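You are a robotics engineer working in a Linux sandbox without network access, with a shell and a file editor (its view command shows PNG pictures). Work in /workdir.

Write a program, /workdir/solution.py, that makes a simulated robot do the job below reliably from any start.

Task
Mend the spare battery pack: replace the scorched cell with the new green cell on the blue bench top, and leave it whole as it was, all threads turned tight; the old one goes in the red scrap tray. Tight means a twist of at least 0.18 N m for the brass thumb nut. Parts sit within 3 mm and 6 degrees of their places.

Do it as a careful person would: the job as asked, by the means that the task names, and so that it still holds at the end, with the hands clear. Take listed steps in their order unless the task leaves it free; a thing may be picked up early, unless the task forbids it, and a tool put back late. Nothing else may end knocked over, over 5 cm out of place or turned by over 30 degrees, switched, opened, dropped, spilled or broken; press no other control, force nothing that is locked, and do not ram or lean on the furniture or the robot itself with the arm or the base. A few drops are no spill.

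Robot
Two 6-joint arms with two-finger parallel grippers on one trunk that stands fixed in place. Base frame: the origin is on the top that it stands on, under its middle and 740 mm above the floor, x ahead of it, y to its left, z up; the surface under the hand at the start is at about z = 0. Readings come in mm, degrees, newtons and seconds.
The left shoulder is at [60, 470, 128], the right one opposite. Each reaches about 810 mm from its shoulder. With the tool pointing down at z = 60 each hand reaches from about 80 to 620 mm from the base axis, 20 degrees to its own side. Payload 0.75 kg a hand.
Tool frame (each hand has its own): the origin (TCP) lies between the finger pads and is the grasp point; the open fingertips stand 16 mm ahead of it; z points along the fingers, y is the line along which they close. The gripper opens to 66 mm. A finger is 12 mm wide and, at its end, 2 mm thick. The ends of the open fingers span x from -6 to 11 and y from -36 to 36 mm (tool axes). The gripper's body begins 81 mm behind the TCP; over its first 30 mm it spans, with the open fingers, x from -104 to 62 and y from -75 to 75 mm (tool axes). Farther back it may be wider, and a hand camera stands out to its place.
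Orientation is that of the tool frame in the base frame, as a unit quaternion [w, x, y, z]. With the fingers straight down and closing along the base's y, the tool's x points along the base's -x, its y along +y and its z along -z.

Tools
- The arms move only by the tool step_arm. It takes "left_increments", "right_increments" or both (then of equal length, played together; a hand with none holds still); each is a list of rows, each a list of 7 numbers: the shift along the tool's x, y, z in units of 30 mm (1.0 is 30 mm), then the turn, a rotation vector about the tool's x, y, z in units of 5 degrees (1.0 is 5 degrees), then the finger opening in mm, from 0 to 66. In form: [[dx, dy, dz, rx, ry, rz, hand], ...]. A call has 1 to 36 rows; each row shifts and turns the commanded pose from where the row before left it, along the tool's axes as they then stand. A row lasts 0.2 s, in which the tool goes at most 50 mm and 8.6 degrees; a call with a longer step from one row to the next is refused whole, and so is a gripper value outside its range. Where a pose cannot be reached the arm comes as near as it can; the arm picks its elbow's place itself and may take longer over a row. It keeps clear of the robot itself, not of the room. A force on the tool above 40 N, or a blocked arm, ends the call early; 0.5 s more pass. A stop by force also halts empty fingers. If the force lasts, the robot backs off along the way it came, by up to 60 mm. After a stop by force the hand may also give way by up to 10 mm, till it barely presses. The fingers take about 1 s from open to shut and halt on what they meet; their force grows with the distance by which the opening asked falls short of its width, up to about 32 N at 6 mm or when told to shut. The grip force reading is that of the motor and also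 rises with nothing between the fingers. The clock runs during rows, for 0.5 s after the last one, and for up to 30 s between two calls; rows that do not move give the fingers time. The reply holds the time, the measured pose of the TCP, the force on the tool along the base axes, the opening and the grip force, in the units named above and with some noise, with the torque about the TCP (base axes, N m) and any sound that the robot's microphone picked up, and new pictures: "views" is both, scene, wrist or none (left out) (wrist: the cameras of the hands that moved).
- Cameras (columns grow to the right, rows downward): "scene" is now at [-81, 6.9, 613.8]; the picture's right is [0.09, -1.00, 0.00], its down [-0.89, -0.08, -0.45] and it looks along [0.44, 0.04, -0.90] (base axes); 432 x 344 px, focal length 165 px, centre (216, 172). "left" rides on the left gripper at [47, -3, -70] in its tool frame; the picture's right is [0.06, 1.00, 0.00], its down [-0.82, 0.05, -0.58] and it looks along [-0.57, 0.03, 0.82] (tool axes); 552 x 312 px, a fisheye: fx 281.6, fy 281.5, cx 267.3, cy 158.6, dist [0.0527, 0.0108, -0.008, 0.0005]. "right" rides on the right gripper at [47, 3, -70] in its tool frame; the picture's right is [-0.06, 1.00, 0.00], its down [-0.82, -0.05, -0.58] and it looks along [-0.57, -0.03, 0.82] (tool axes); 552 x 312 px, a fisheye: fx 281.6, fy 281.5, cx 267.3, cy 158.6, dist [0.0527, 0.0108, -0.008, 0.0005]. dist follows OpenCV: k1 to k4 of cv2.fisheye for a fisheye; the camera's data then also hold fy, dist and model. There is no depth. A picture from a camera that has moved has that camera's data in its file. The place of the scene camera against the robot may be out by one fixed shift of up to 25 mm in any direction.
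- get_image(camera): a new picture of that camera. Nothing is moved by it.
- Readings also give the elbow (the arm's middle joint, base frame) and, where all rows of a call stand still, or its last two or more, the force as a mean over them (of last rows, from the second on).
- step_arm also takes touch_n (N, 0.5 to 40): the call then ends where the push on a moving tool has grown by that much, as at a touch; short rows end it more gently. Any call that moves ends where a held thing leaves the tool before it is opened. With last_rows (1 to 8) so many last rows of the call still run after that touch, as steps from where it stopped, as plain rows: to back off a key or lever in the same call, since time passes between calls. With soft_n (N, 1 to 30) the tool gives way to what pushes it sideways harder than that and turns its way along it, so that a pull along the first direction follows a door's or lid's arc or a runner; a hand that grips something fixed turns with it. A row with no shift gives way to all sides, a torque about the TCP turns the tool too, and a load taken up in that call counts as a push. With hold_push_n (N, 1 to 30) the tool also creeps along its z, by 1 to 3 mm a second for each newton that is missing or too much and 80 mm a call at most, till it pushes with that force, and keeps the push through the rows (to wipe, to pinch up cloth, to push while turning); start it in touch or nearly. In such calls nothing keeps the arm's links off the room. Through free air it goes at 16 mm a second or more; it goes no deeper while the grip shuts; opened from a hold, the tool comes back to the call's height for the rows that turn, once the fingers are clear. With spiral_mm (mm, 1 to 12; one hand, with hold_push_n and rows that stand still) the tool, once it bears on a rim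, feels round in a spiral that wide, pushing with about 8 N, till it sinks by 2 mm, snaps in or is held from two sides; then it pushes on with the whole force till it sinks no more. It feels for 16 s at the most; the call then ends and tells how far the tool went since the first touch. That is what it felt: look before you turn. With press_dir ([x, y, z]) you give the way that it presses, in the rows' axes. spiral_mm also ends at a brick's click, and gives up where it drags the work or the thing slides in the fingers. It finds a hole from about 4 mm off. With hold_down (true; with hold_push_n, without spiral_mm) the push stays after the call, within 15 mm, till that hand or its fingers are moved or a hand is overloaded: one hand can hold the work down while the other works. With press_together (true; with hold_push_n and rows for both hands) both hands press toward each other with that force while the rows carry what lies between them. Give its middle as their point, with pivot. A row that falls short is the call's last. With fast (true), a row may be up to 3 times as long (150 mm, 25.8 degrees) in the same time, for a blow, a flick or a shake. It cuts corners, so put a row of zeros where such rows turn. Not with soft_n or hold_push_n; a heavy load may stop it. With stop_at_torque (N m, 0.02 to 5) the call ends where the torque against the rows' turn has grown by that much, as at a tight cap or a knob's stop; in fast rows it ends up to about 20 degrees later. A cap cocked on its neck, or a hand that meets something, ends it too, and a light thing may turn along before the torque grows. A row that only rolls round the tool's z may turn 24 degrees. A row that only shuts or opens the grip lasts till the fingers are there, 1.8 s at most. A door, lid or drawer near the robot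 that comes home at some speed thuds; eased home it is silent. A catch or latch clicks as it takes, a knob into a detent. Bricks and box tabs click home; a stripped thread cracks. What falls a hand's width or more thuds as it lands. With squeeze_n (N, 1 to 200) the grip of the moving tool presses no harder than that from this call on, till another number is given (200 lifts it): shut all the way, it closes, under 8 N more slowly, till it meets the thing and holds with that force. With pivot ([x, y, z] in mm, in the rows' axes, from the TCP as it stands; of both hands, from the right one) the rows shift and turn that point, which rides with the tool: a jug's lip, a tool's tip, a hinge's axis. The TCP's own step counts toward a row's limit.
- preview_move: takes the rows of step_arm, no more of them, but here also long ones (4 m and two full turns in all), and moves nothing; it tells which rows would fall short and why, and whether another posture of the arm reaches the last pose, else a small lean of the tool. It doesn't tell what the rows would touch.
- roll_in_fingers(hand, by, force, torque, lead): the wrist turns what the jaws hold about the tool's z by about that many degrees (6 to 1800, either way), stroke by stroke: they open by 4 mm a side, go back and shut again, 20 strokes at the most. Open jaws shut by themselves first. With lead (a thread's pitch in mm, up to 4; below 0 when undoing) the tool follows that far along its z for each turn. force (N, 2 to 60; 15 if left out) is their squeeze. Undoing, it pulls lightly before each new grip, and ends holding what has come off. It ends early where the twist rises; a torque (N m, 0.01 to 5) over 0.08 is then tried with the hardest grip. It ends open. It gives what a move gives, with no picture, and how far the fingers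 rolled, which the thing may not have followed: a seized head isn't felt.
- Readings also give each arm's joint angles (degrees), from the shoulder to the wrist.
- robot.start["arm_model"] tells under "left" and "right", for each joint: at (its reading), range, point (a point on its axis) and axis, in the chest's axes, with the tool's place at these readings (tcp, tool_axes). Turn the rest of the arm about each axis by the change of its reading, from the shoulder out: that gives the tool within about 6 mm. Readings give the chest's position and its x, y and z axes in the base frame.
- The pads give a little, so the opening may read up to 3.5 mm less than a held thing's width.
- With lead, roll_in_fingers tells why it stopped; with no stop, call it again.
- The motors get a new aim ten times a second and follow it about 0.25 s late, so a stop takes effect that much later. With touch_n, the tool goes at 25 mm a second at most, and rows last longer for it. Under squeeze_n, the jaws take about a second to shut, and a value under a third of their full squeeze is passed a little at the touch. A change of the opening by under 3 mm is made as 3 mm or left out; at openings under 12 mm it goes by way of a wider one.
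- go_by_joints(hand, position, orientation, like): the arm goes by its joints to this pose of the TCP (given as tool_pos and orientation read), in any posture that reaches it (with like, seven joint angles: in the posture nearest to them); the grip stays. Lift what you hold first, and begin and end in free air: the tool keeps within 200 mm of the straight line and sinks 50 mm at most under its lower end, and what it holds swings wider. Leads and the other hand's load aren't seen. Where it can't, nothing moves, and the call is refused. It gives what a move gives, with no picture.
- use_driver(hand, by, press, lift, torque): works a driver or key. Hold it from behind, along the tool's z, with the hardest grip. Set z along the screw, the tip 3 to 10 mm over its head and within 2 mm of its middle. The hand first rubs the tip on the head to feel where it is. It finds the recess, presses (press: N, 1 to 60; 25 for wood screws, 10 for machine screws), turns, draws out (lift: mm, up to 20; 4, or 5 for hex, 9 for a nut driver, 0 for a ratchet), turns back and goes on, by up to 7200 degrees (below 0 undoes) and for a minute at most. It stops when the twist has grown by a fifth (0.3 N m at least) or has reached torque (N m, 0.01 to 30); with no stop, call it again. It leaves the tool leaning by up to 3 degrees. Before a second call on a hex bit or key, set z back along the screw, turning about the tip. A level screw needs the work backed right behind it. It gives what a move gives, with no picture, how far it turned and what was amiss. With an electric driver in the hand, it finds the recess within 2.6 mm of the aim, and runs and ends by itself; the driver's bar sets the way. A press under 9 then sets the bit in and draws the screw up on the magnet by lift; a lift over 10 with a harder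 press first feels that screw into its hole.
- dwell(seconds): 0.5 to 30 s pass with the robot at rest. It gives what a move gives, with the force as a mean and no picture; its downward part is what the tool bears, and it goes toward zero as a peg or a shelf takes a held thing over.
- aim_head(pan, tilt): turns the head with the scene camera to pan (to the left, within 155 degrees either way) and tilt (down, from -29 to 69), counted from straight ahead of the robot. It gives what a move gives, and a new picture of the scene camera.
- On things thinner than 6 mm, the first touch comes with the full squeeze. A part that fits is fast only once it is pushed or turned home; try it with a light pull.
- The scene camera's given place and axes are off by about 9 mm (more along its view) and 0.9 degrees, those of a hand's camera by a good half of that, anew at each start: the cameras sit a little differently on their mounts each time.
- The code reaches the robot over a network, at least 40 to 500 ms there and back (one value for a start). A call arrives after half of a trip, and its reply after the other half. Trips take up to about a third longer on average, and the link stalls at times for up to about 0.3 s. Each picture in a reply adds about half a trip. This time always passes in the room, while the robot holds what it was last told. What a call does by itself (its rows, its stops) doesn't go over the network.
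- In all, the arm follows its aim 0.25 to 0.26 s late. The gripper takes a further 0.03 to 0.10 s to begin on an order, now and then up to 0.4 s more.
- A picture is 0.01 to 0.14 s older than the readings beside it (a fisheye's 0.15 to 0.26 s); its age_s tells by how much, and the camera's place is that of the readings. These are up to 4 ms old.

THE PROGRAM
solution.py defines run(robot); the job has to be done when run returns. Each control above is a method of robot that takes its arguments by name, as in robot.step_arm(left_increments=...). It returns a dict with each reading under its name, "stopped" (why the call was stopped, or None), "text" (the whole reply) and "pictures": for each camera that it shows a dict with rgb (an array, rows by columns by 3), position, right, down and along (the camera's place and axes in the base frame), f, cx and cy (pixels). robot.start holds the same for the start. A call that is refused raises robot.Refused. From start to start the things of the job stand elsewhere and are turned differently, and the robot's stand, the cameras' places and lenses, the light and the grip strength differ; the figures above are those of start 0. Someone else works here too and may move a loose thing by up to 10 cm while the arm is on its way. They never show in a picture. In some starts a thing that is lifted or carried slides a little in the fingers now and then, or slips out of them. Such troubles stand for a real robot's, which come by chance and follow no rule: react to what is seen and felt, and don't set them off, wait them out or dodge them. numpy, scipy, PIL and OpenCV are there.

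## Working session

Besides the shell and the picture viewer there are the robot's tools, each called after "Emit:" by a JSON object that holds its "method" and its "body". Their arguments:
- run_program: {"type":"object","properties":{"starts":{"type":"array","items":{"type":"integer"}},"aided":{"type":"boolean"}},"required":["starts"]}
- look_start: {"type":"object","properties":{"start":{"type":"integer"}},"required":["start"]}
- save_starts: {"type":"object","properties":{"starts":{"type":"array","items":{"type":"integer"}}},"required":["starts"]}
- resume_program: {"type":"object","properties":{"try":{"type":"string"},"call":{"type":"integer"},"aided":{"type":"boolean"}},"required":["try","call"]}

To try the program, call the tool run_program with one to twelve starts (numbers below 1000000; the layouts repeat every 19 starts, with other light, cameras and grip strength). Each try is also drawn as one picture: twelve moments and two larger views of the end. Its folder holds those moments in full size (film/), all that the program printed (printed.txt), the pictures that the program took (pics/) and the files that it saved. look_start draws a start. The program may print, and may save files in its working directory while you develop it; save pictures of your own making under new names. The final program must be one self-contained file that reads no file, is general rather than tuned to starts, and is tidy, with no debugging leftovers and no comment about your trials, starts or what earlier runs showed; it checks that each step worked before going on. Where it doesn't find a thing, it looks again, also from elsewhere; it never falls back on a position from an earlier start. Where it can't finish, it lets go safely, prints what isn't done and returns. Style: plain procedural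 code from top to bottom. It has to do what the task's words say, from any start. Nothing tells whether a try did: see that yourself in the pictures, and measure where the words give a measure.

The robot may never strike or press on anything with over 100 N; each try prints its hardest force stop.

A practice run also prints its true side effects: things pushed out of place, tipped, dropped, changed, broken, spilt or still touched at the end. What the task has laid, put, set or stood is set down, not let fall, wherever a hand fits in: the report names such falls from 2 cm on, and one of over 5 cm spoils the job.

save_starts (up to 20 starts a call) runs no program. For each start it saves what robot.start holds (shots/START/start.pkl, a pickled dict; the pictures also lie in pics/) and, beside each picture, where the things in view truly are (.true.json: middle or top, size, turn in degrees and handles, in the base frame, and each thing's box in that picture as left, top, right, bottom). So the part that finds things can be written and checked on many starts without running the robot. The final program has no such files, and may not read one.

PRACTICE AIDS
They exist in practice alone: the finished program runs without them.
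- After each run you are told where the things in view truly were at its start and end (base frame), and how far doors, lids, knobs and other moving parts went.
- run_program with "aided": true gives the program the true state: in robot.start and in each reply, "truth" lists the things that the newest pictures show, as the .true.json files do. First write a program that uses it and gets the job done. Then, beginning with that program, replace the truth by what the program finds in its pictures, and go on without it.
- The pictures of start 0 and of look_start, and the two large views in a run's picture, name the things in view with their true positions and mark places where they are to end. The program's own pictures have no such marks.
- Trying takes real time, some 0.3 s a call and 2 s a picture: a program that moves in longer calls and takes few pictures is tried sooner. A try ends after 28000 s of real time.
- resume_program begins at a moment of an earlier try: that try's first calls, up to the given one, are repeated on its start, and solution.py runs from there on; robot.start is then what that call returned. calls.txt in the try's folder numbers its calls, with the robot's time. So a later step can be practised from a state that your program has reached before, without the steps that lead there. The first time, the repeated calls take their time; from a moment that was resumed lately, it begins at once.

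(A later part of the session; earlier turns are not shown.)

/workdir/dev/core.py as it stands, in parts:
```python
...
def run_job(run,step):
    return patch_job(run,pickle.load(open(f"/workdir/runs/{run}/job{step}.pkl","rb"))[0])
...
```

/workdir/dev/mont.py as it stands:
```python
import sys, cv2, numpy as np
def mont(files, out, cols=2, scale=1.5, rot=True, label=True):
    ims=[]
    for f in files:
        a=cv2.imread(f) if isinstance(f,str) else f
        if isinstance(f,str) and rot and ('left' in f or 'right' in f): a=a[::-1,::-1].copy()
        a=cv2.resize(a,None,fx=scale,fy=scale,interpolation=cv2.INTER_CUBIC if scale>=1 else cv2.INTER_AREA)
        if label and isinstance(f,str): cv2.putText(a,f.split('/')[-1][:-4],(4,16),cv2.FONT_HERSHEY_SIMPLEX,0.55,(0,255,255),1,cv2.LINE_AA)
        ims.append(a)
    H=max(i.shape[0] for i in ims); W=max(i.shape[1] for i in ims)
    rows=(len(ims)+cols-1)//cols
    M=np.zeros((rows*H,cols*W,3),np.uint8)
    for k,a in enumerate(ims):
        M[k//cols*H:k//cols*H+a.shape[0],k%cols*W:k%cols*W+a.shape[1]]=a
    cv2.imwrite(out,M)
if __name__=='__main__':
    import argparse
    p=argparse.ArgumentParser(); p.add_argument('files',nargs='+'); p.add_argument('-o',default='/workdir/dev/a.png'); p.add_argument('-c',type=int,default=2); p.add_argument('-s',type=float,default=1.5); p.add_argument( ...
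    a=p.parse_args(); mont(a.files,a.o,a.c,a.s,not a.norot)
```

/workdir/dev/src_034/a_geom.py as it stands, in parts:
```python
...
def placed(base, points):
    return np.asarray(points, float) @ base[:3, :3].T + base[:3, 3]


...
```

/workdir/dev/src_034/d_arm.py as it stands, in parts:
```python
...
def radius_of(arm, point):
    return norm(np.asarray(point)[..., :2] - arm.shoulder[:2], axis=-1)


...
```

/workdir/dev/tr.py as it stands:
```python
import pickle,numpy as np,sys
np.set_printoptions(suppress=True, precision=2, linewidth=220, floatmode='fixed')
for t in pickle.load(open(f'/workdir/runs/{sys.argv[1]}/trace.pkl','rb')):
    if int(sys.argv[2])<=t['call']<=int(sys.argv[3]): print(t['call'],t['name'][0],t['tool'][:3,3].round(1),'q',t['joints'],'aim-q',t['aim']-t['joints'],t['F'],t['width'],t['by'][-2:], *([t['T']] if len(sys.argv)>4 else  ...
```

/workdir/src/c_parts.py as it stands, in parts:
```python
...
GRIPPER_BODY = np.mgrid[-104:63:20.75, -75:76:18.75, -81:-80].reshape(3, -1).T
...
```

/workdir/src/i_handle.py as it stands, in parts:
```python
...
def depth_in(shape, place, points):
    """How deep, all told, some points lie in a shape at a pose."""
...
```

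```bash
cd /workdir; for s in 1000 1002 1004 1006 1007 1009 1010 117; do echo "--- $s"; grep -E "####|TRUTH|AGAIN|STOP|FAKE|TEXT|REFUSED|NO " runs/036_start$s/log.txt | cut -c1-150 | uniq -f 2; done
```

```text
--- 1000
  [7] l NO pack 
  [79] #### mode 5
  [112] l hold nut w 24.8 NO 0.44/0.99/16 0.47/0.99/18 0.45/0.99/17
  [123] FAKE [180.  20.] is [247.58 312.52]
  [151] TRUTH [([240.0, 306.0, 13.0], 90), ([14.0, 109.0, 124.0], 0)] mine [235.67 310.18  11.83] 0.0
  [180] TRUTH [([249.0, 301.0, 13.0], 90), ([14.0, 109.0, 124.0], 0)] mine [244.5  304.99  10.81] 0.01
  [207] TRUTH [([254.0, 308.0, 8.0], 0), ([14.0, 109.0, 124.0], 0)] mine [249.78 312.05   5.96] 1.0
  [208] TRUTH [([254.0, 308.0, 8.0], 0), ([14.0, 109.0, 124.0], 0)] mine [249.78 312.05   5.96] [-0.  0.  1.]
  [208] #### mode 3
  [226] TEXT heard: thud
  [241] TRUTH [([294.0, 150.0, 13.0], 90), ([14.0, 109.0, 124.0], 0)] mine [289.3  155.74  13.82] -0.01
  [272] TRUTH [([249.0, 300.0, 13.0], 90), ([14.0, 109.0, 124.0], 0)] mine [244.91 304.63  10.23] 0.0
  [299] TRUTH [([255.0, 311.0, 8.0], 0), ([14.0, 109.0, 124.0], 0)] mine [251.14 315.37   5.19] 1.0
  [300] TRUTH [([255.0, 311.0, 8.0], 0), ([14.0, 109.0, 124.0], 0)] mine [251.14 315.37   5.19] [-0.  0.  1.]
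--- 1002
  [79] #### mode 5
  [122] FAKE [205. 215.] is [319.01 492.56]
  [142] TRUTH [([336.0, 490.0, 13.0], 90), ([352.0, 143.0, 124.0], 0)] mine [331.83 488.77  11.57] -0.0
  [171] TRUTH [([327.0, 486.0, 13.0], 90), ([352.0, 143.0, 124.0], 0)] mine [321.94 485.83  11.32] 0.0
  [198] TRUTH [([325.0, 494.0, 8.0], 0), ([352.0, 143.0, 124.0], 0)] mine [320.05 493.94   5.79] 1.0
  [199] TRUTH [([325.0, 494.0, 8.0], 0), ([352.0, 143.0, 124.0], 0)] mine [320.05 493.94   5.79] [-0.01 -0.    1.  ]
  [199] #### mode 6
  [251] TRUTH [([322.0, 496.0, 8.0], 0), ([352.0, 143.0, 124.0], 0)] mine [318.12 495.25   6.53] 1.0
  [252] TRUTH [([322.0, 496.0, 8.0], 0), ([352.0, 143.0, 124.0], 0)] mine [318.12 495.25   6.53] [-0.01 -0.    1.  ]
--- 1004
  [7] l NO pack 
  [80] #### mode 6
  [129] TRUTH [([93.0, 276.0, 8.0], 0), ([219.0, 12.0, 124.0], 0)] mine [ 96.37 274.5    6.79] 1.0
  [130] TRUTH [([93.0, 276.0, 8.0], 0), ([219.0, 12.0, 124.0], 0)] mine [ 96.37 274.5    6.79] [ 0. -0.  1.]
  [130] #### mode 1
  [180] TRUTH [([85.0, 263.0, 13.0], 90), ([219.0, 12.0, 124.0], 0)] mine [ 88.24 261.6   12.36] 0.0
  [184] STOP left stopped in row 2 (left hand): the force on the tool passed its limit at 48 N (the readings are from after the  [-0.6, -0.1, 0.4]
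  [184] ! AGAIN the left arm is held up on its way
  [213] TRUTH [([82.0, 272.0, 13.0], 90), ([219.0, 12.0, 124.0], 0)] mine [ 85.76 271.21  11.93] 0.0
  [238] TRUTH [([92.0, 275.0, 8.0], 0), ([219.0, 12.0, 124.0], 0)] mine [ 95.16 273.36   7.19] 1.0
  [238] #### mode 1
  [288] TRUTH [([83.0, 272.0, 13.0], 90), ([219.0, 12.0, 124.0], 0)] mine [ 86.88 271.12  12.03] 0.0
  [314] TRUTH [([90.0, 274.0, 8.0], 180), ([219.0, 12.0, 124.0], 0)] mine [ 93.64 272.52   7.09] -1.0
  [343] TRUTH [([91.0, 275.0, 8.0], 180), ([219.0, 12.0, 124.0], 0)] mine [ 94.54 273.48   6.74] -1.0
  [368] TRUTH [([83.0, 273.0, 13.0], 90), ([219.0, 12.0, 124.0], 0)] mine [ 86.57 271.48  12.44] 0.0
  [393] TRUTH [([91.0, 275.0, 8.0], 0), ([219.0, 12.0, 124.0], 0)] mine [ 94.28 273.87   7.03] 1.0
  [394] TRUTH [([91.0, 275.0, 8.0], 0), ([219.0, 12.0, 124.0], 0)] mine [ 94.28 273.87   7.03] [-0.  0.  1.]
--- 1006
  [7] l NO pack 
  [71] STOP left stopped in row 5 (left hand): the held thing left the tool; the commanded pose is now the measured one [1.1, -0.5, 2.1]
  [71] ! AGAIN the nut slipped out of the left hand
  [79] TRUTH [([244.0, 332.0, 8.0], 0), ([113.0, 54.0, 124.0], 0)] mine [247.95 328.97   6.  ] 1.0
  [101] #### mode 6
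  [152] TRUTH [([300.0, 446.0, 11.0], 40), ([113.0, 54.0, 124.0], 0)] mine [305.89 444.27   9.17] 0.76
  [181] TRUTH [([300.0, 447.0, 11.0], 40), ([113.0, 54.0, 124.0], 0)] mine [305.03 444.55   8.87] 0.76
  [190] STOP left stopped in row 13 (left hand): the held thing left the tool; the commanded pose is now the measured one [-1.0, 0.5, -0.4]
  [190] TEXT heard: thud
  [190] ! AGAIN the nut slipped out of the left hand
  [198] TRUTH [([439.0, 308.0, 8.0], 180), ([113.0, 54.0, 124.0], 0)] mine [443.82 303.52   7.51] -1.0
  [229] TRUTH [([299.0, 451.0, 8.0], 180), ([113.0, 54.0, 124.0], 0)] mine [304.67 447.75   6.15] -1.0
  [256] TRUTH [([302.0, 444.0, 13.0], 90), ([113.0, 54.0, 124.0], 0)] mine [307.6  441.03  12.38] 0.0
  [283] TRUTH [([298.0, 451.0, 8.0], 0), ([113.0, 54.0, 124.0], 0)] mine [303.91 447.74   7.08] 1.0
  [284] TRUTH [([298.0, 451.0, 8.0], 0), ([113.0, 54.0, 124.0], 0)] mine [303.91 447.74   7.08] [-0. -0.  1.]
  [284] #### mode 1
  [336] TRUTH [([310.0, 445.0, 13.0], 90), ([113.0, 54.0, 124.0], 0)] mine [315.6  441.42  12.32] 0.0
  [364] TRUTH [] mine [305.23 447.66   7.03] -1.0
  [376] STOP left stopped in row 1 (left hand): the held thing left the tool; the commanded pose is now the measured one [-2.0, -0.1, -0.5]
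  [376] ! AGAIN the nut slipped out of the left hand
  [384] TRUTH [([298.0, 435.0, 8.0], 180), ([113.0, 54.0, 124.0], 0)] mine [303.03 432.37   5.68] -1.0
  [416] TRUTH [] mine [304.02 447.52   6.78] -1.0
  [424] STOP left stopped in row 4 (left hand): the held thing left the tool; the commanded pose is now the measured one [-0.1, 0.7, -0.5]
  [424] ! AGAIN the nut slipped out of the left hand
  [433] TRUTH [([298.0, 455.0, 8.0], 180), ([113.0, 54.0, 124.0], 0)] mine [303.75 451.56   6.46] -1.0
  [464] TRUTH [] mine [304.06 447.9    6.72] -1.0
  [491] TRUTH [([298.0, 443.0, 13.0], 90), ([113.0, 54.0, 124.0], 0)] mine [303.25 440.25  12.19] 0.0
  [518] TRUTH [([299.0, 451.0, 8.0], 0), ([113.0, 54.0, 124.0], 0)] mine [304.61 448.21   6.37] 1.0
  [519] TRUTH [([299.0, 451.0, 8.0], 0), ([113.0, 54.0, 124.0], 0)] mine [304.61 448.21   6.37] [-0.01 -0.    1.  ]
--- 1007
  [7] l NO pack 
  [79] #### mode 5
  [123] FAKE [335. 430.] is [ 99.94 243.39]
  [137] TRUTH [([94.0, 247.0, 13.0], 90), ([166.0, -39.0, 124.0], 0)] mine [ 88.65 244.35  12.69] -0.0
  [168] TRUTH [([101.0, 237.0, 13.0], 90), ([166.0, -39.0, 124.0], 0)] mine [ 94.57 234.82  12.29] 0.0
  [195] TRUTH [([102.0, 243.0, 8.0], 0), ([166.0, -39.0, 124.0], 0)] mine [ 96.04 241.62   6.21] 1.0
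  [196] TRUTH [([102.0, 243.0, 8.0], 0), ([166.0, -39.0, 124.0], 0)] mine [ 96.04 241.62   6.21] [-0. -0.  1.]
  [196] #### mode 3
  [213] TEXT heard: thud
  [222] TRUTH [([330.0, 102.0, 8.0], 180), ([166.0, -39.0, 124.0], 0)] mine [324.86  98.29   7.05] -1.0
  [253] TRUTH [([105.0, 244.0, 8.0], 180), ([166.0, -39.0, 124.0], 0)] mine [ 99.48 243.16   6.41] -1.0
  [265] l hold nut w 24.7 NO 0.26/1.00/8 0.26/1.00/8 0.25/1.00/8
  [280] TRUTH [([96.0, 244.0, 13.0], 90), ([166.0, -39.0, 124.0], 0)] mine [ 89.79 242.26  12.54] 0.01
  [307] TRUTH [([101.0, 244.0, 8.0], 0), ([166.0, -39.0, 124.0], 0)] mine [ 96.21 243.53   6.01] 1.0
  [308] TRUTH [([101.0, 244.0, 8.0], 0), ([166.0, -39.0, 124.0], 0)] mine [ 96.21 243.53   6.01] [ 0. -0.  1.]
--- 1009
  [7] l NO pack 
  [71] STOP left stopped in row 11 (left hand): the held thing left the tool; the commanded pose is now the measured one [0.4, -0.8, 2.1]
  [71] TEXT heard: thud
  [71] ! AGAIN the nut slipped out of the left hand
  [78] TRUTH [([242.0, 385.0, 8.0], 0), ([228.0, 132.0, 124.0], 0)] mine [248.25 380.4    7.08] 1.0
  [103] #### mode 5
  [135] l hold nut w 24.2 NO 0.39/0.87/15 0.38/0.87/15 0.38/0.87/15
  [139] l hold nut w 24.2 NO 0.48/0.72/21 0.47/0.73/21 0.47/0.73/21
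  [145] FAKE [310. 665.] is [282.15 366.36]
  [159] TRUTH [([271.0, 359.0, 13.0], 90), ([228.0, 132.0, 124.0], 0)] mine [278.76 351.33  12.16] 0.01
  [188] TRUTH [([269.0, 364.0, 13.0], 90), ([228.0, 132.0, 124.0], 0)] mine [275.78 357.9   12.29] 0.0
  [215] TRUTH [([276.0, 372.0, 8.0], 0), ([228.0, 132.0, 124.0], 0)] mine [282.52 366.17   6.66] 1.0
  [216] TRUTH [([276.0, 372.0, 8.0], 0), ([228.0, 132.0, 124.0], 0)] mine [282.52 366.17   6.66] [ 0. -0.  1.]
  [216] #### mode 6
  [252] STOP left stopped in row 13 (left hand): the held thing left the tool; the commanded pose is now the measured one [0.3, -1.4, 2.7]
  [252] ! AGAIN the nut slipped out of the left hand
  [261] TRUTH [([275.0, 350.0, 13.0], 90), ([228.0, 132.0, 124.0], 0)] mine [281.18 343.75  12.5 ] -0.0
  [293] TRUTH [([271.0, 364.0, 13.0], 90), ([228.0, 132.0, 124.0], 0)] mine [277.72 357.74  12.28] 0.0
  [301] STOP left stopped in row 4 (left hand): the held thing left the tool; the commanded pose is now the measured one [-0.4, -1.7, 0.5]
  [301] ! AGAIN the nut slipped out of the left hand
  [310] TRUTH [([277.0, 356.0, 13.0], 90), ([228.0, 132.0, 124.0], 0)] mine [283.25 350.19  12.18] 0.01
  [340] TRUTH [([270.0, 364.0, 13.0], 90), ([228.0, 132.0, 124.0], 0)] mine [276.56 358.05  11.91] 0.01
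  [367] TRUTH [([277.0, 372.0, 8.0], 0), ([228.0, 132.0, 124.0], 0)] mine [283.24 366.32   6.9 ] 1.0
  [367] #### mode 6
  [419] TRUTH [([276.0, 366.0, 11.0], 40), ([228.0, 132.0, 124.0], 0)] mine [282.62 361.01   8.86] 0.76
  [450] TRUTH [([272.0, 367.0, 11.0], 40), ([228.0, 132.0, 124.0], 0)] mine [278.29 360.84   9.15] 0.76
  [477] TRUTH [([276.0, 372.0, 8.0], 0), ([228.0, 132.0, 124.0], 0)] mine [282.8  366.47   7.24] 1.0
  [478] TRUTH [([276.0, 372.0, 8.0], 0), ([228.0, 132.0, 124.0], 0)] mine [282.8  366.47   7.24] [-0. -0.  1.]
--- 1010
  [7] l NO pack 
  [79] #### mode 6
  [130] TRUTH [([246.0, 412.0, 11.0], 40), ([161.0, 26.0, 124.0], 0)] mine [252.96 412.25   9.62] 0.77
  [158] TRUTH [([245.0, 412.0, 11.0], 40), ([161.0, 26.0, 124.0], 0)] mine [252.73 412.94  10.06] 0.76
  [183] TRUTH [([246.0, 417.0, 8.0], 0), ([161.0, 26.0, 124.0], 0)] mine [253.52 418.2    6.52] 1.0
  [184] TRUTH [([246.0, 417.0, 8.0], 0), ([161.0, 26.0, 124.0], 0)] mine [253.52 418.2    6.52] [-0.  0.  1.]
  [184] #### mode 1
  [234] TRUTH [([245.0, 409.0, 13.0], 90), ([161.0, 26.0, 124.0], 0)] mine [252.64 409.32  11.2 ] 0.0
  [260] TRUTH [([246.0, 416.0, 8.0], 180), ([161.0, 26.0, 124.0], 0)] mine [253.98 417.26   6.33] -1.0
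  [290] TRUTH [([245.0, 416.0, 8.0], 180), ([161.0, 26.0, 124.0], 0)] mine [253.43 417.06   6.62] -1.0
  [315] TRUTH [([244.0, 410.0, 13.0], 90), ([161.0, 26.0, 124.0], 0)] mine [251.65 410.75  11.3 ] -0.0
  [340] TRUTH [([246.0, 417.0, 8.0], 0), ([161.0, 26.0, 124.0], 0)] mine [253.59 417.33   7.06] 1.0
  [341] TRUTH [([246.0, 417.0, 8.0], 0), ([161.0, 26.0, 124.0], 0)] mine [253.59 417.33   7.06] [-0.  0.  1.]
--- 117
  [7] l NO pack 
  [80] #### mode 5
  [122] FAKE [250. 275.] is [224.03 584.72]
  [142] TRUTH [([230.0, 581.0, 13.0], 90), ([161.0, 26.0, 124.0], 0)] mine [238.71 581.2   10.93] -0.0
  [171] TRUTH [([225.0, 571.0, 13.0], 90), ([161.0, 26.0, 124.0], 0)] mine [232.5  573.86  11.88] 0.01
  [196] TRUTH [([217.0, 583.0, 8.0], 0), ([161.0, 26.0, 124.0], 0)] mine [223.13 585.65   7.15] 1.0
  [197] TRUTH [([217.0, 583.0, 8.0], 0), ([161.0, 26.0, 124.0], 0)] mine [223.13 585.65   7.15] [-0.  0.  1.]
  [197] #### mode 6
  [247] TRUTH [([216.0, 584.0, 8.0], 0), ([161.0, 26.0, 124.0], 0)] mine [222.86 586.26   7.43] 1.0
  [248] TRUTH [([216.0, 584.0, 8.0], 0), ([161.0, 26.0, 124.0], 0)] mine [222.86 586.26   7.43] [0. 0. 1.]
```

```bash
cd /workdir; python3 dev/tr.py 036_start1004 179 187; sed -n 182,187p runs/036_start1004/calls.txt | cut -c1-260; python3 - <<'E'
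exec(open('/workdir/dev/core.py').read())
T={t['call']:t for t in pickle.load(open('/workdir/runs/036_start1004/trace.pkl','rb'))}
job=run_job('036_start1004',4)
for c in (182,183,184,164,165,166,228,229,230):
    t=T[c]['tool']; body=placed(t,GRIPPER_BODY)
    print(c,t[:3,3],'z',t[:3,2],'x',t[:3,0],'body min z',body[:,2].min().round(),'pack',round(depth_in(job.pack.shape,job.pack.pose,body)),'nearest shoulder',radius_of(job.left,body).min().round(), 'cam',placed(t,(47,0,-70)))
E
```

```text
179 l [193.40 252.00 270.80] q [  59.40  -13.68   97.34   -2.78  107.08 -105.57] aim-q [-0.01  0.04 -0.91 -0.05  0.11 -0.01] [-1.6, 2.4, -1.6] 65.8 ['follow', 'play']
180 l [193.50 251.90 270.90] q [  59.41  -13.66   97.31   -2.78  107.06 -105.57] aim-q [-0.01  0.03 -0.88 -0.05  0.12 -0.01] [-1.6, 2.1, -2.0] 65.8 ['look', 'play']
181 l [195.00 251.10 271.30] q [  59.22  -13.49   97.03   -2.81  107.00 -105.59] aim-q [ 0.17 -0.15 -0.60 -0.02  0.18  0.01] [-1.4, 2.7, -1.3] 59.8 ['set_opening', 'play']
182 l [ 96.00 263.00 171.90] q [  42.50  -14.07  130.60   38.83   97.52 -138.41] aim-q [-0.37 -0.55  0.06  0.54  0.04 -0.52] [2.6, -2.6, -0.3] 59.8 ['follow', 'play']
183 l [ 99.10 261.50  76.10] q [  41.51   -0.81  139.59   40.23   80.31 -158.61] aim-q [ 0.62  1.51  0.30 -0.16 -1.04  4.64] [-1.9, 14.7, 25.2] 59.8 ['follow', 'play']
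184 l [ 99.70 261.00  74.70] q [  41.33   -0.65  139.79   40.52   79.85 -160.17] aim-q [0.00 0.00 0.00 0.00 0.00 0.00] [-0.6, -0.1, 0.4] 59.8 ['follow', 'play']
185 l [ 99.20 261.50  75.10] q [  41.35   -0.68  139.78   40.43   80.07 -159.88] aim-q [-0.02  0.03  0.01  0.08 -0.22 -0.29] [0.1, 0.0, -0.6] 55.8 ['set_opening', 'play']
186 l [ 99.70 258.20 174.70] q [  41.84  -13.96  130.08   39.90   97.17 -144.51] aim-q [-0.49 -0.96  0.07  0.07  0.17 -1.01] [-0.1, 0.5, -3.0] 55.8 ['follow', 'play']
187 l [ 91.70 256.10 179.10] q [ 93.71 -25.32 125.64 -14.60  85.13 102.20] aim-q [ 0.48 -1.23  0.94 -0.26 -0.89  0.76] [-0.5, -3.1, 1.3] 55.8 ['follow', 'play']
182 423.1 s step_arm
183 425.5 s step_arm
184 426.7 s step_arm
185 428.2 s step_arm
186 430.1 s step_arm
187 437.7 s step_arm
182 [ 95.99 262.96 171.89] z [-0.75 -0.16 -0.64] x [ 0.63  0.13 -0.76] body min z 177.0 pack 0 nearest shoulder 135.0 cam [178.01 280.23 181.03]
183 [ 99.1  261.46  76.11] z [-0.75 -0.18 -0.64] x [ 0.64  0.04 -0.76] body min z 74.0 pack 7 nearest shoulder 126.0 cam [181.68 276.08  84.86]
184 [ 99.65 260.97  74.67] z [-0.75 -0.19 -0.64] x [ 0.65  0.02 -0.76] body min z 71.0 pack 7 nearest shoulder 124.0 cam [182.28 275.2   83.58]
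164 [ 99.25 275.6  173.95] z [-0.76 -0.13 -0.64] x [ 0.63  0.11 -0.77] body min z 178.0 pack 0 nearest shoulder 124.0 cam [181.84 290.24 182.53]
165 [ 73.98 266.94 178.02] z [ 0.63  0.1  -0.77] x [0.76 0.15 0.63] body min z 173.0 pack 0 nearest shoulder 128.0 cam [ 65.7  267.1  261.93]
166 [ 75.83 269.9   49.25] z [ 0.63  0.11 -0.76] x [0.75 0.14 0.64] body min z 44.0 pack 0 nearest shoulder 127.0 cam [ 66.7  268.59 133.06]
228 [101.39 274.08  26.18] z [-0.74 -0.13 -0.66] x [ 0.65  0.12 -0.75] body min z 33.0 pack 0 nearest shoulder 126.0 cam [183.67 288.9   37.1 ]
229 [101.12 273.89  19.96] z [-0.74 -0.13 -0.66] x [ 0.65  0.12 -0.75] body min z 26.0 pack 0 nearest shoulder 126.0 cam [183.38 288.81  30.92]
230 [101.2  273.94  18.67] z [-0.74 -0.13 -0.66] x [ 0.65  0.12 -0.75] body min z 25.0 pack 0 nearest shoulder 126.0 cam [183.44 288.92  29.73]
```

```bash
cd /workdir && cp -r src dev/src_036 && wc -l src/*.py && cat src/k_lost.py
```

```text
   16 src/_head.py
   60 src/a_geom.py
  180 src/b_edges.py
   41 src/c_parts.py
  109 src/d_arm.py
  102 src/e_vision.py
  198 src/f_find.py
  163 src/g_motion.py
  187 src/h_survey.py
  376 src/i_handle.py
  102 src/j_nuts.py
  123 src/k_cells.py
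  160 src/k_lost.py
  113 src/l_run.py
 1930 total

# ------------------------------------------------------------------ when something falls

FLAT_LEVELS, ODD_LEVELS = (0, SEAT["nut"]), (14, 28, 48, 70, 88)
PART_MEETING = pose((200, 40, 235), (-45, 0, 0)) @ flat(0, 0, 0, -90)
END_GRIP = tool_pose((88, 0, 6), 180, 90) @ pose((-2.5, 0, 0))


def fit_across(arm, pictures, thing, place, rests_flat):
    """Fit a pose to several pictures in turn; gives how many agree, their merit and the pose."""
    upright = np.kron(np.eye(2), place[:3, :3])
    doubt = upright.T @ np.diag([8.0, 8, 2.5, 1, 1, 7] if rests_flat else [8.0, 8, 7, 7, 7, 7]) ** 2 @ upright
    state, merits = np.zeros(6), []
    for picture in pictures:
        relative = inv(camera_of(arm, picture)) @ place
        fit = fit_edges(picture, lambda eye: visible_edges(thing.shape, eye), lambda step: nudged(relative, step),
                        state, doubt + np.diag([1, 1, 1, 0.3, 0.3, 0.3]), reaches=WIDE_REACHES)
        if rated(picture, thing.shape, fit, nudged(relative, fit.state)).good:
            state, doubt = fit.state, fit.covariance
            merits.append(fit.merit)
    return len(merits), sum(merits), nudged(place, state)


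def over_pack(job, point, margin):
    return (abs(placed(inv(job.pack.pose), point)[:2]) < BASE[0].half + margin).all()


def taken(job, thing, point):
    """Is something else known to be at this point, so that the thing cannot be?"""
    for nut in job.nuts:
        place = nut.pose if nut.spot is None else job.pack.pose @ nut.spot
        if thing.name == "nut" and nut is not thing and norm(placed(place, (0, 0, 10)) - point) < 22:
            return True
    return sum(depth_in(other.shape, other.pose, [point]) for other in (job.pack, *job.parts.values())
               if other is not thing and other.spot is None) > 4


def look_about(job, arm, thing, point):
    """Look from three sides for a fallen thing round a point, on the bench or on the pack."""
    below, pictures, found = flat(*point, 0, heading(thing.pose)), [], []
    for roll, offset in ((0, (-70, 0)), (75, (-20, -70)), (-75, (-20, 70))):
        view = viewpoint(arm, placed(below, (0, 0, 40)), roll, offset, 270)
        if strain_of(arm, view) < 15:
            move_over(arm, view)
            pictures.append(look(arm))
    levels = FLAT_LEVELS + (() if thing.name == "nut" else ODD_LEVELS)
    rests = [flat(0, 0, 0, yaw) @ rest for rest in rests_of(thing)
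             for yaw in (range(0, 360, 30) if thing.name == "nut" and abs(rest[2, 2]) < UPRIGHT else (0,))]
    for first, rest, level in product(range(len(pictures)), rests, levels):
        if level and not over_pack(job, below[:3, 3], 130):
            continue
        picture, others = pictures[first], pictures[first:] + pictures[:first]
        for place in search(picture, camera_of(arm, picture), thing, raised(below @ rest, level), 160, 2):
            count, merit, place = fit_across(arm, others, thing, place, level in FLAT_LEVELS)
            middle = placed(place, (0, 0, max(b.top for b in thing.shape) - 6))
            if count >= 2 and (not level or over_pack(job, middle, 10)) and not taken(job, thing, middle):
                away, sunk = norm(gap(below, place)[:2]), (level + rest[2, 3] - place[2, 3]) * (level in FLAT_LEVELS)
                merit /= 1 + away / 100 + (sunk / 10) ** 2
                found.append((merit, place, None if level else max(place[2, 3], rest[2, 3])))
    log_note('below', point, [(round(merit), *place[:3, 3].round().tolist(), round(float(place[2, 2]), 1)) for merit, place, _ in sorted(found, key=lambda e: -e[0])[:7]])  #DEV
    if found:
        _, thing.pose, thing.level = max(found, key=lambda entry: entry[0])
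    return bool(found)


def comb_bench(job, thing):
    """Search the bench for a thing that has rolled away, piece by piece outward from where it was lost."""
    roomy = (radius_of(job.left, GRID) > 230) & (radius_of(job.right, GRID) > 230) & (norm(GRID, axis=2) > 170)
    ahead = GRID[roomy & (job.leeway > 50) & (abs(GRID[..., 0] - 215) < 135)]
    point = thing.pose[:2, 3]
    while len(ahead := ahead[norm(ahead - point, axis=1) > 150]):
        point = ahead[norm(ahead - thing.pose[:2, 3], axis=1).argmin()]
        if look_about(job, arm_for(job, flat(*point)), thing, point):
            return
    raise Trouble(f"the {thing.name} cannot be found")


def over_seat(job, thing, limit):
    points = key_points(thing)
    offsets = placed(thing.pose, points) - placed(job.pack.pose @ thing.seat, points)
    return norm(offsets[:, :2], axis=1).max() < limit


def find_lost(job, arm):
    """Find where a thing has come to rest that fell from a hand: on its seat, on the pack or on the bench."""
    thing = arm.lost
    set_opening(use(job, arm), 66.0)
    shift(arm, (0, 0, max(top_of(thing) + 60 - tool_now(arm)[2, 3], 1)))
    if not (over_seat(job, thing, 15) and sits_right(job, arm, thing)):
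        if not look_about(job, arm, thing, thing.pose[:2, 3]):
            comb_bench(job, thing)
        elif over_seat(job, thing, 7) and not sits_right(job, arm, thing) and thing.name == "nut":
            thing.spot = thing.seat
            dress_pack(job)
    arm.lost = None


def set_upright(job, part):
    """Turn a part that has tumbled: the right hand holds it by an end while the left changes its grip."""
    pick(job, use(job, job.left), part)
    ends = flat(0, 0, 0, 180 * (job.left.hold[0, 0] > 0))
    hand_over(job.left, job.right, PART_MEETING @ ends @ inv(tumble_of(part)), ends @ END_GRIP)
    hand_over(job.right, job.left, PART_MEETING @ ends, ends @ top_grip(part.name, 0, 0))
    park(job, use(job, job.left))


def turning_spot(job, arm, nut):
    """The place on the bench, with its y across the arm, where the hand has most room to lean along that y."""
    room = room_map(job, [(thing, thing.pose) for thing in (job.pack, *job.nuts)
                          if thing is not nut and thing.spot is None])
    sweep = np.mgrid[-60:61:30, -140:141:35, 0:1].reshape(3, -1).T
    spots = [flat(*arm.shoulder[:2], 0, yaw) @ flat(radius + 2 * abs(skew), 0, 0, skew)
             for yaw, radius, skew in product(range(-90, 91, 5), range(200, 351, 15), (0, -15, 15))]
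    return min(spots, key=lambda spot: np.exp(-map_values(room, placed(spot, sweep)) / 12).sum())


def right_nut(job, nut):
    """Bring a toppled nut to a roomy spot and turn it there, by a quarter at most each time.

    The hand takes it leaning one way and sets it down leaning the other.
    """
    arm = arm_for(job, nut.pose)
    spot, rests = turning_spot(job, arm, nut), dict(zip((0, *TUMBLES["nut"]), rests_of(nut)))
    for attempt in range(5):
        tilt = max(rests, key=lambda angle: rests[angle][2, :3] @ nut.pose[2, :3])
        if not tilt:
            return
        turn = min(tilt, 90) if attempt else 0
        grip = tool_pose((0, 0, 8.5), -90, tilt - 0.45 * turn) @ pose((-4, 0, -12))
        if turn:
            set_opening(arm, 56.0)
            move_over(arm, raised(nut.pose @ grip, 45))
            glide(arm, nut.pose @ grip)
            if not close_on(arm, nut):
                break
            shift(arm, (0, 0, 30))
        else:
            pick(job, arm, nut)
            arm.hold = spun(arm.hold, grip) if tilt == 180 else arm.hold
        if not set_down(arm, spot @ rests[tilt - turn]):
            break
        arm.lost = nut
        find_lost(job, arm)
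    raise Trouble("a nut cannot be set upright")


def take_stock(job):
    """Set down what is held, find what has fallen and right what has tumbled."""
    for arm in (job.left, job.right):
        if arm.load is not None:
            park(job, use(job, arm))
            seek(arm, job.pack)
        if arm.lost is not None:
            find_lost(job, arm)
    for part in job.parts.values():
        if part.spot is None and part.pose[2, 2] < 0.3:
            set_upright(job, part)
    for nut in job.nuts:
        if nut.spot is None and nut.pose[2, 2] < UPRIGHT:
            right_nut(job, nut)
```

```bash
cd /workdir && cat src/j_nuts.py src/l_run.py
```

```text
# ------------------------------------------------------------------ the thumb nuts

def rolled_grip(arm, nut, roll):
    """The grip on a nut's axis at which the last joint is turned by about roll, anticlockwise from above."""
    yaw = bearing(arm, nut.pose[:3, 3]) + roll - arm.spin * arm.errors[5] - heading(nut.pose)
    return tool_pose((0, 0, GRIPS["nut"].height), yaw)


def roll_range(arm, nut):
    """The widest span of the last joint over which the gripper's body keeps clear of the trunk."""
    rolls = np.arange(-155, 156, 5.0)
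    trunk = np.array([inv(nut.pose @ rolled_grip(arm, nut, roll))[:2, 3] for roll in rolls])
    clear = norm(trunk - np.clip(trunk, (-90, -55), (50, 55)), axis=1) > 40
    ends = np.flatnonzero(np.diff(np.r_[False, clear, False])).reshape(-1, 2)
    if not len(ends):
        raise Trouble("a nut is too near the robot's trunk")
    first, last = ends[np.diff(ends).argmax()]
    return rolls[first], rolls[last - 1]


def nut_height(job, arm, nut):
    """Rise off a nut and measure how high it sits on its stud, where the lines of sight from two sides cross."""
    low, high = roll_range(arm, nut)
    shift(arm, (0, 0, 32))
    feet, slopes = [], []
    for roll in np.clip((low + high) / 2 + np.array([-85, 85]), low, high):
        travel(arm, raised(nut.pose @ rolled_grip(arm, nut, roll), 32) @ pose((10, 0, 0)))
        picture = look(arm)
        if not refresh(job, arm, nut, picture):
            seek(arm, job.pack)
            raise Trouble("the pack was lost from sight")
        if not locate(arm, picture, nut, 15):
            nut.spot, arm.lost = None, nut
            dress_pack(job)
            raise Trouble("a nut does not show on its stud")
        top, eye = placed(inv(job.pack.pose), [placed(nut.pose, (0, 0, 16)), camera_of(arm, picture)[:3, 3]])
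        slopes.append((eye - top)[:2] / (eye - top)[2])
        feet.append(top[:2] - slopes[-1] * (top[2] - 16))
    apart = slopes[0] - slopes[1]
    height = (feet[1] - feet[0]) @ apart / (apart @ apart)
    log_note('nut height', round(height, 1), norm(apart))  #DEV
    nut.spot = raised(nut.seat, np.clip(height, SEAT["nut"], NUT_REST) - NUT_REST)
    dress_pack(job)
    return height


def turn_nut(job, arm, nut, turns):
    """Turn a nut stroke by stroke, down the stud if turns > 0; True once the twist rises on the way down."""
    set_opening(arm, 56.0)
    approach(job, arm, nut, lambda: rolled_grip(arm, nut, roll_range(arm, nut)[int(turns > 0)]))
    stroke = np.sign(turns) * np.ptp(roll_range(arm, nut))
    for _ in range(int(np.ceil(360 * turns / stroke))):
        set_opening(arm, 0.0, squeeze_n=25)
        if not holds(arm, "nut"):
            set_opening(arm, 42.0)
            return False
        play(arm, roll_rows(arm, stroke), **({"stop_at_torque": 0.1} if turns > 0 else {}))
        if arm.stopped:
            set_opening(arm, 38.0)
            return turns > 0
        sink = nut.spot[2, 3] - np.clip(nut.spot[2, 3] - stroke / 360, SEAT["nut"], NUT_REST)
        nut.spot, arm.opening = raised(nut.spot, -sink), 38.0
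        play(arm, still(arm) + [[0, 0, sink / 30, 0, 0, 0, arm.opening]] + roll_rows(arm, -stroke))
        arm.aim = arm.joints if arm.stopped else reach_for(
            arm, raised(forward(arm, arm.aim + arm.errors[:6]), -sink))
    return False


def unscrew(job, arm, nut):
    for _ in range(4):
        turn_nut(job, arm, nut, nut.spot[2, 3] - NUT_REST - 0.7)
        dress_pack(job)
        if nut_height(job, arm, nut) > NUT_REST - 1.3:
            return
    raise Trouble("a nut does not come undone")


def tighten(job, arm, nut):
    """Twist a seated nut in small steps, with the hardest grip, until the readings show it tight."""
    set_opening(arm, 56.0)
    approach(job, arm, nut, lambda: rolled_grip(arm, nut, np.dot(roll_range(arm, nut), (0.3, 0.7))))
    set_opening(arm, 0.0, squeeze_n=200)
    twists, tight = [], False
    while holds(arm, "nut") and len(twists) < 20 and not tight:
        arm.aim = arm.aim + (0, 0, 0, 0, 0, 3 * arm.spin)
        play(arm, roll_rows(arm, 3) + still(arm, 3))
        twists.append(-arm.twist)
        log_note('twist', round(arm.twist, 2), arm.joints[5], arm.width)  #DEV
        tight = len(twists) > 3 and (np.mean(twists[-2:]) > 0.27 or sum(twists[-5:]) / 5 > 0.22)
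    set_opening(arm, 38.0)
    shift(arm, (0, 0, 45))
    return tight


def screw_down(job, arm, nut):
    for _ in range(6):
        stuck = turn_nut(job, arm, nut, nut.spot[2, 3] - SEAT["nut"] + 2.0)
        dress_pack(job)
        if nut_height(job, arm, nut) < SEAT["nut"] + 2 and stuck and tighten(job, arm, nut):
            return
    raise Trouble("a nut does not turn tight")

# ------------------------------------------------------------------ the job

def new_job(robot):
    job = Record(left=new_arm(robot, "left"), right=new_arm(robot, "right"), free=np.zeros(GRID.shape[:2], bool),
                 pack=new_thing("pack", BASE, 180, level=0), tray=new_thing("scrap tray", TRAY, 180, level=0),
                 old=new_thing("old cell", OLD_CELL, 360),
                 new=new_thing("new cell", NEW_CELL, 360, level=CRADLE_HEIGHT),
                 nuts=[new_thing("nut", NUT, 0, flat(x, 0, NUT_REST)) for x in STUD_X],
                 parts={name: new_thing(name, shape, 180, flat(0, 0, SEAT[name]))
                        for name, shape in (("spacer", SPACER), ("board", BOARD), ("hood", HOOD))})
    job.pack.doubt = np.array([8, 8, 0.3, 0.15, 0.15, 4])
    for nut in job.nuts:
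        nut.spot = raised(nut.seat, SEAT["nut"] - NUT_REST)
    dress_pack(job)
    return job


def look_round(job):
    """Calibrate both arms; turning the right one's first joint makes them agree on where the pack is."""
    go_home(job.right)
    survey(job, job.left)
    go_home(job.left)
    agreed = job.pack.pose
    survey(job, job.right)
    swing = bearing(job.right, agreed[:3, 3]) - bearing(job.right, job.pack.pose[:3, 3])
    log_note('swing', swing, gap(agreed, job.pack.pose))  #DEV
    if norm(gap(agreed, job.pack.pose)[:2]) < 25:
        job.right.errors[0] += swing * job.right.axes[0, 2]
        job.pack.pose, job.pack.watcher = agreed, None
    for thing in [*job.parts.values(), *job.nuts]:
        thing.pose = job.pack.pose @ thing.spot


def take_off_nut(job, nut):
    arm = arm_for(job, job.pack.pose @ nut.seat)
    if nut.spot is not None:
        unscrew(job, arm, nut)
    pick(job, arm, nut)
    park(job, arm)


def take_off(job, part):
    pick(job, use(job, job.left), part)
    park(job, job.left)


def put_back(job, part):
    if part.spot is None:
        pick(job, use(job, job.left), part)
        insert(job, job.left)


def put_back_nut(job, nut):
    if nut.spot is None:
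        arm = arm_for(job, nut.pose)
        pick(job, arm, nut)
        insert(job, arm)
    screw_down(job, arm_for(job, job.pack.pose @ nut.seat), nut)


def steps_of(job):
    parts = job.parts
    return [("look round", look_round, ()),
            *(("take off a nut", take_off_nut, (nut,)) for nut in job.nuts),
            *((f"take off the {name}", take_off, (parts[name],)) for name in ("hood", "board", "spacer")),
            ("find the scorched cell and the tray", find_scorched_cell, ()),
            ("scrap the old cell", scrap_old_cell, ()),
            ("fit the new cell", fit_new_cell, ()),
            *((f"put back the {name}", put_back, (parts[name],)) for name in ("spacer", "board", "hood")),
            *(("screw on a nut", put_back_nut, (nut,)) for nut in job.nuts)]


def persist(job, step, things):
    """Do a step; after a slip or a hitch, take stock and begin it again."""
    for tries_left in reversed(range(6)):
        try:
            take_stock(job)
            return step(job, *things)
        except Trouble as trouble:
            if not tries_left:
                raise
            print(f"Trying again: {trouble}.")
            log_note('! AGAIN', trouble)  #DEV


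def let_go(job):
    """Set down whatever is held and draw the hands back."""
    for arm in (job.left, job.right):
        try:
            if arm.load is not None:
                park(job, use(job, arm))
            set_opening(arm, 66.0)
            go_home(arm)
        except (Trouble, arm.robot.Refused) as trouble:
            print(f"The {arm.name} hand is not clear: {trouble}.")


def run(robot):
    job = new_job(robot)
    job = dev_start(robot, job)  #DEV
    steps = steps_of(job)
    for number, (_, step, things) in enumerate(steps):
        if dev_skip(job, number, _): continue  #DEV
        try:
            persist(job, step, things)
        except (Trouble, robot.Refused) as trouble:
            print(f"Stopped: {trouble}. Not done: {', '.join(name for name, _, _ in steps[number:])}.")
            log_note('STOPPED', trouble.args[0], traceback.format_exc()[-900:]); look(job.left); look(job.right)  #DEV
            break
    else:
        print("The pack is mended.")
    let_go(job)
```

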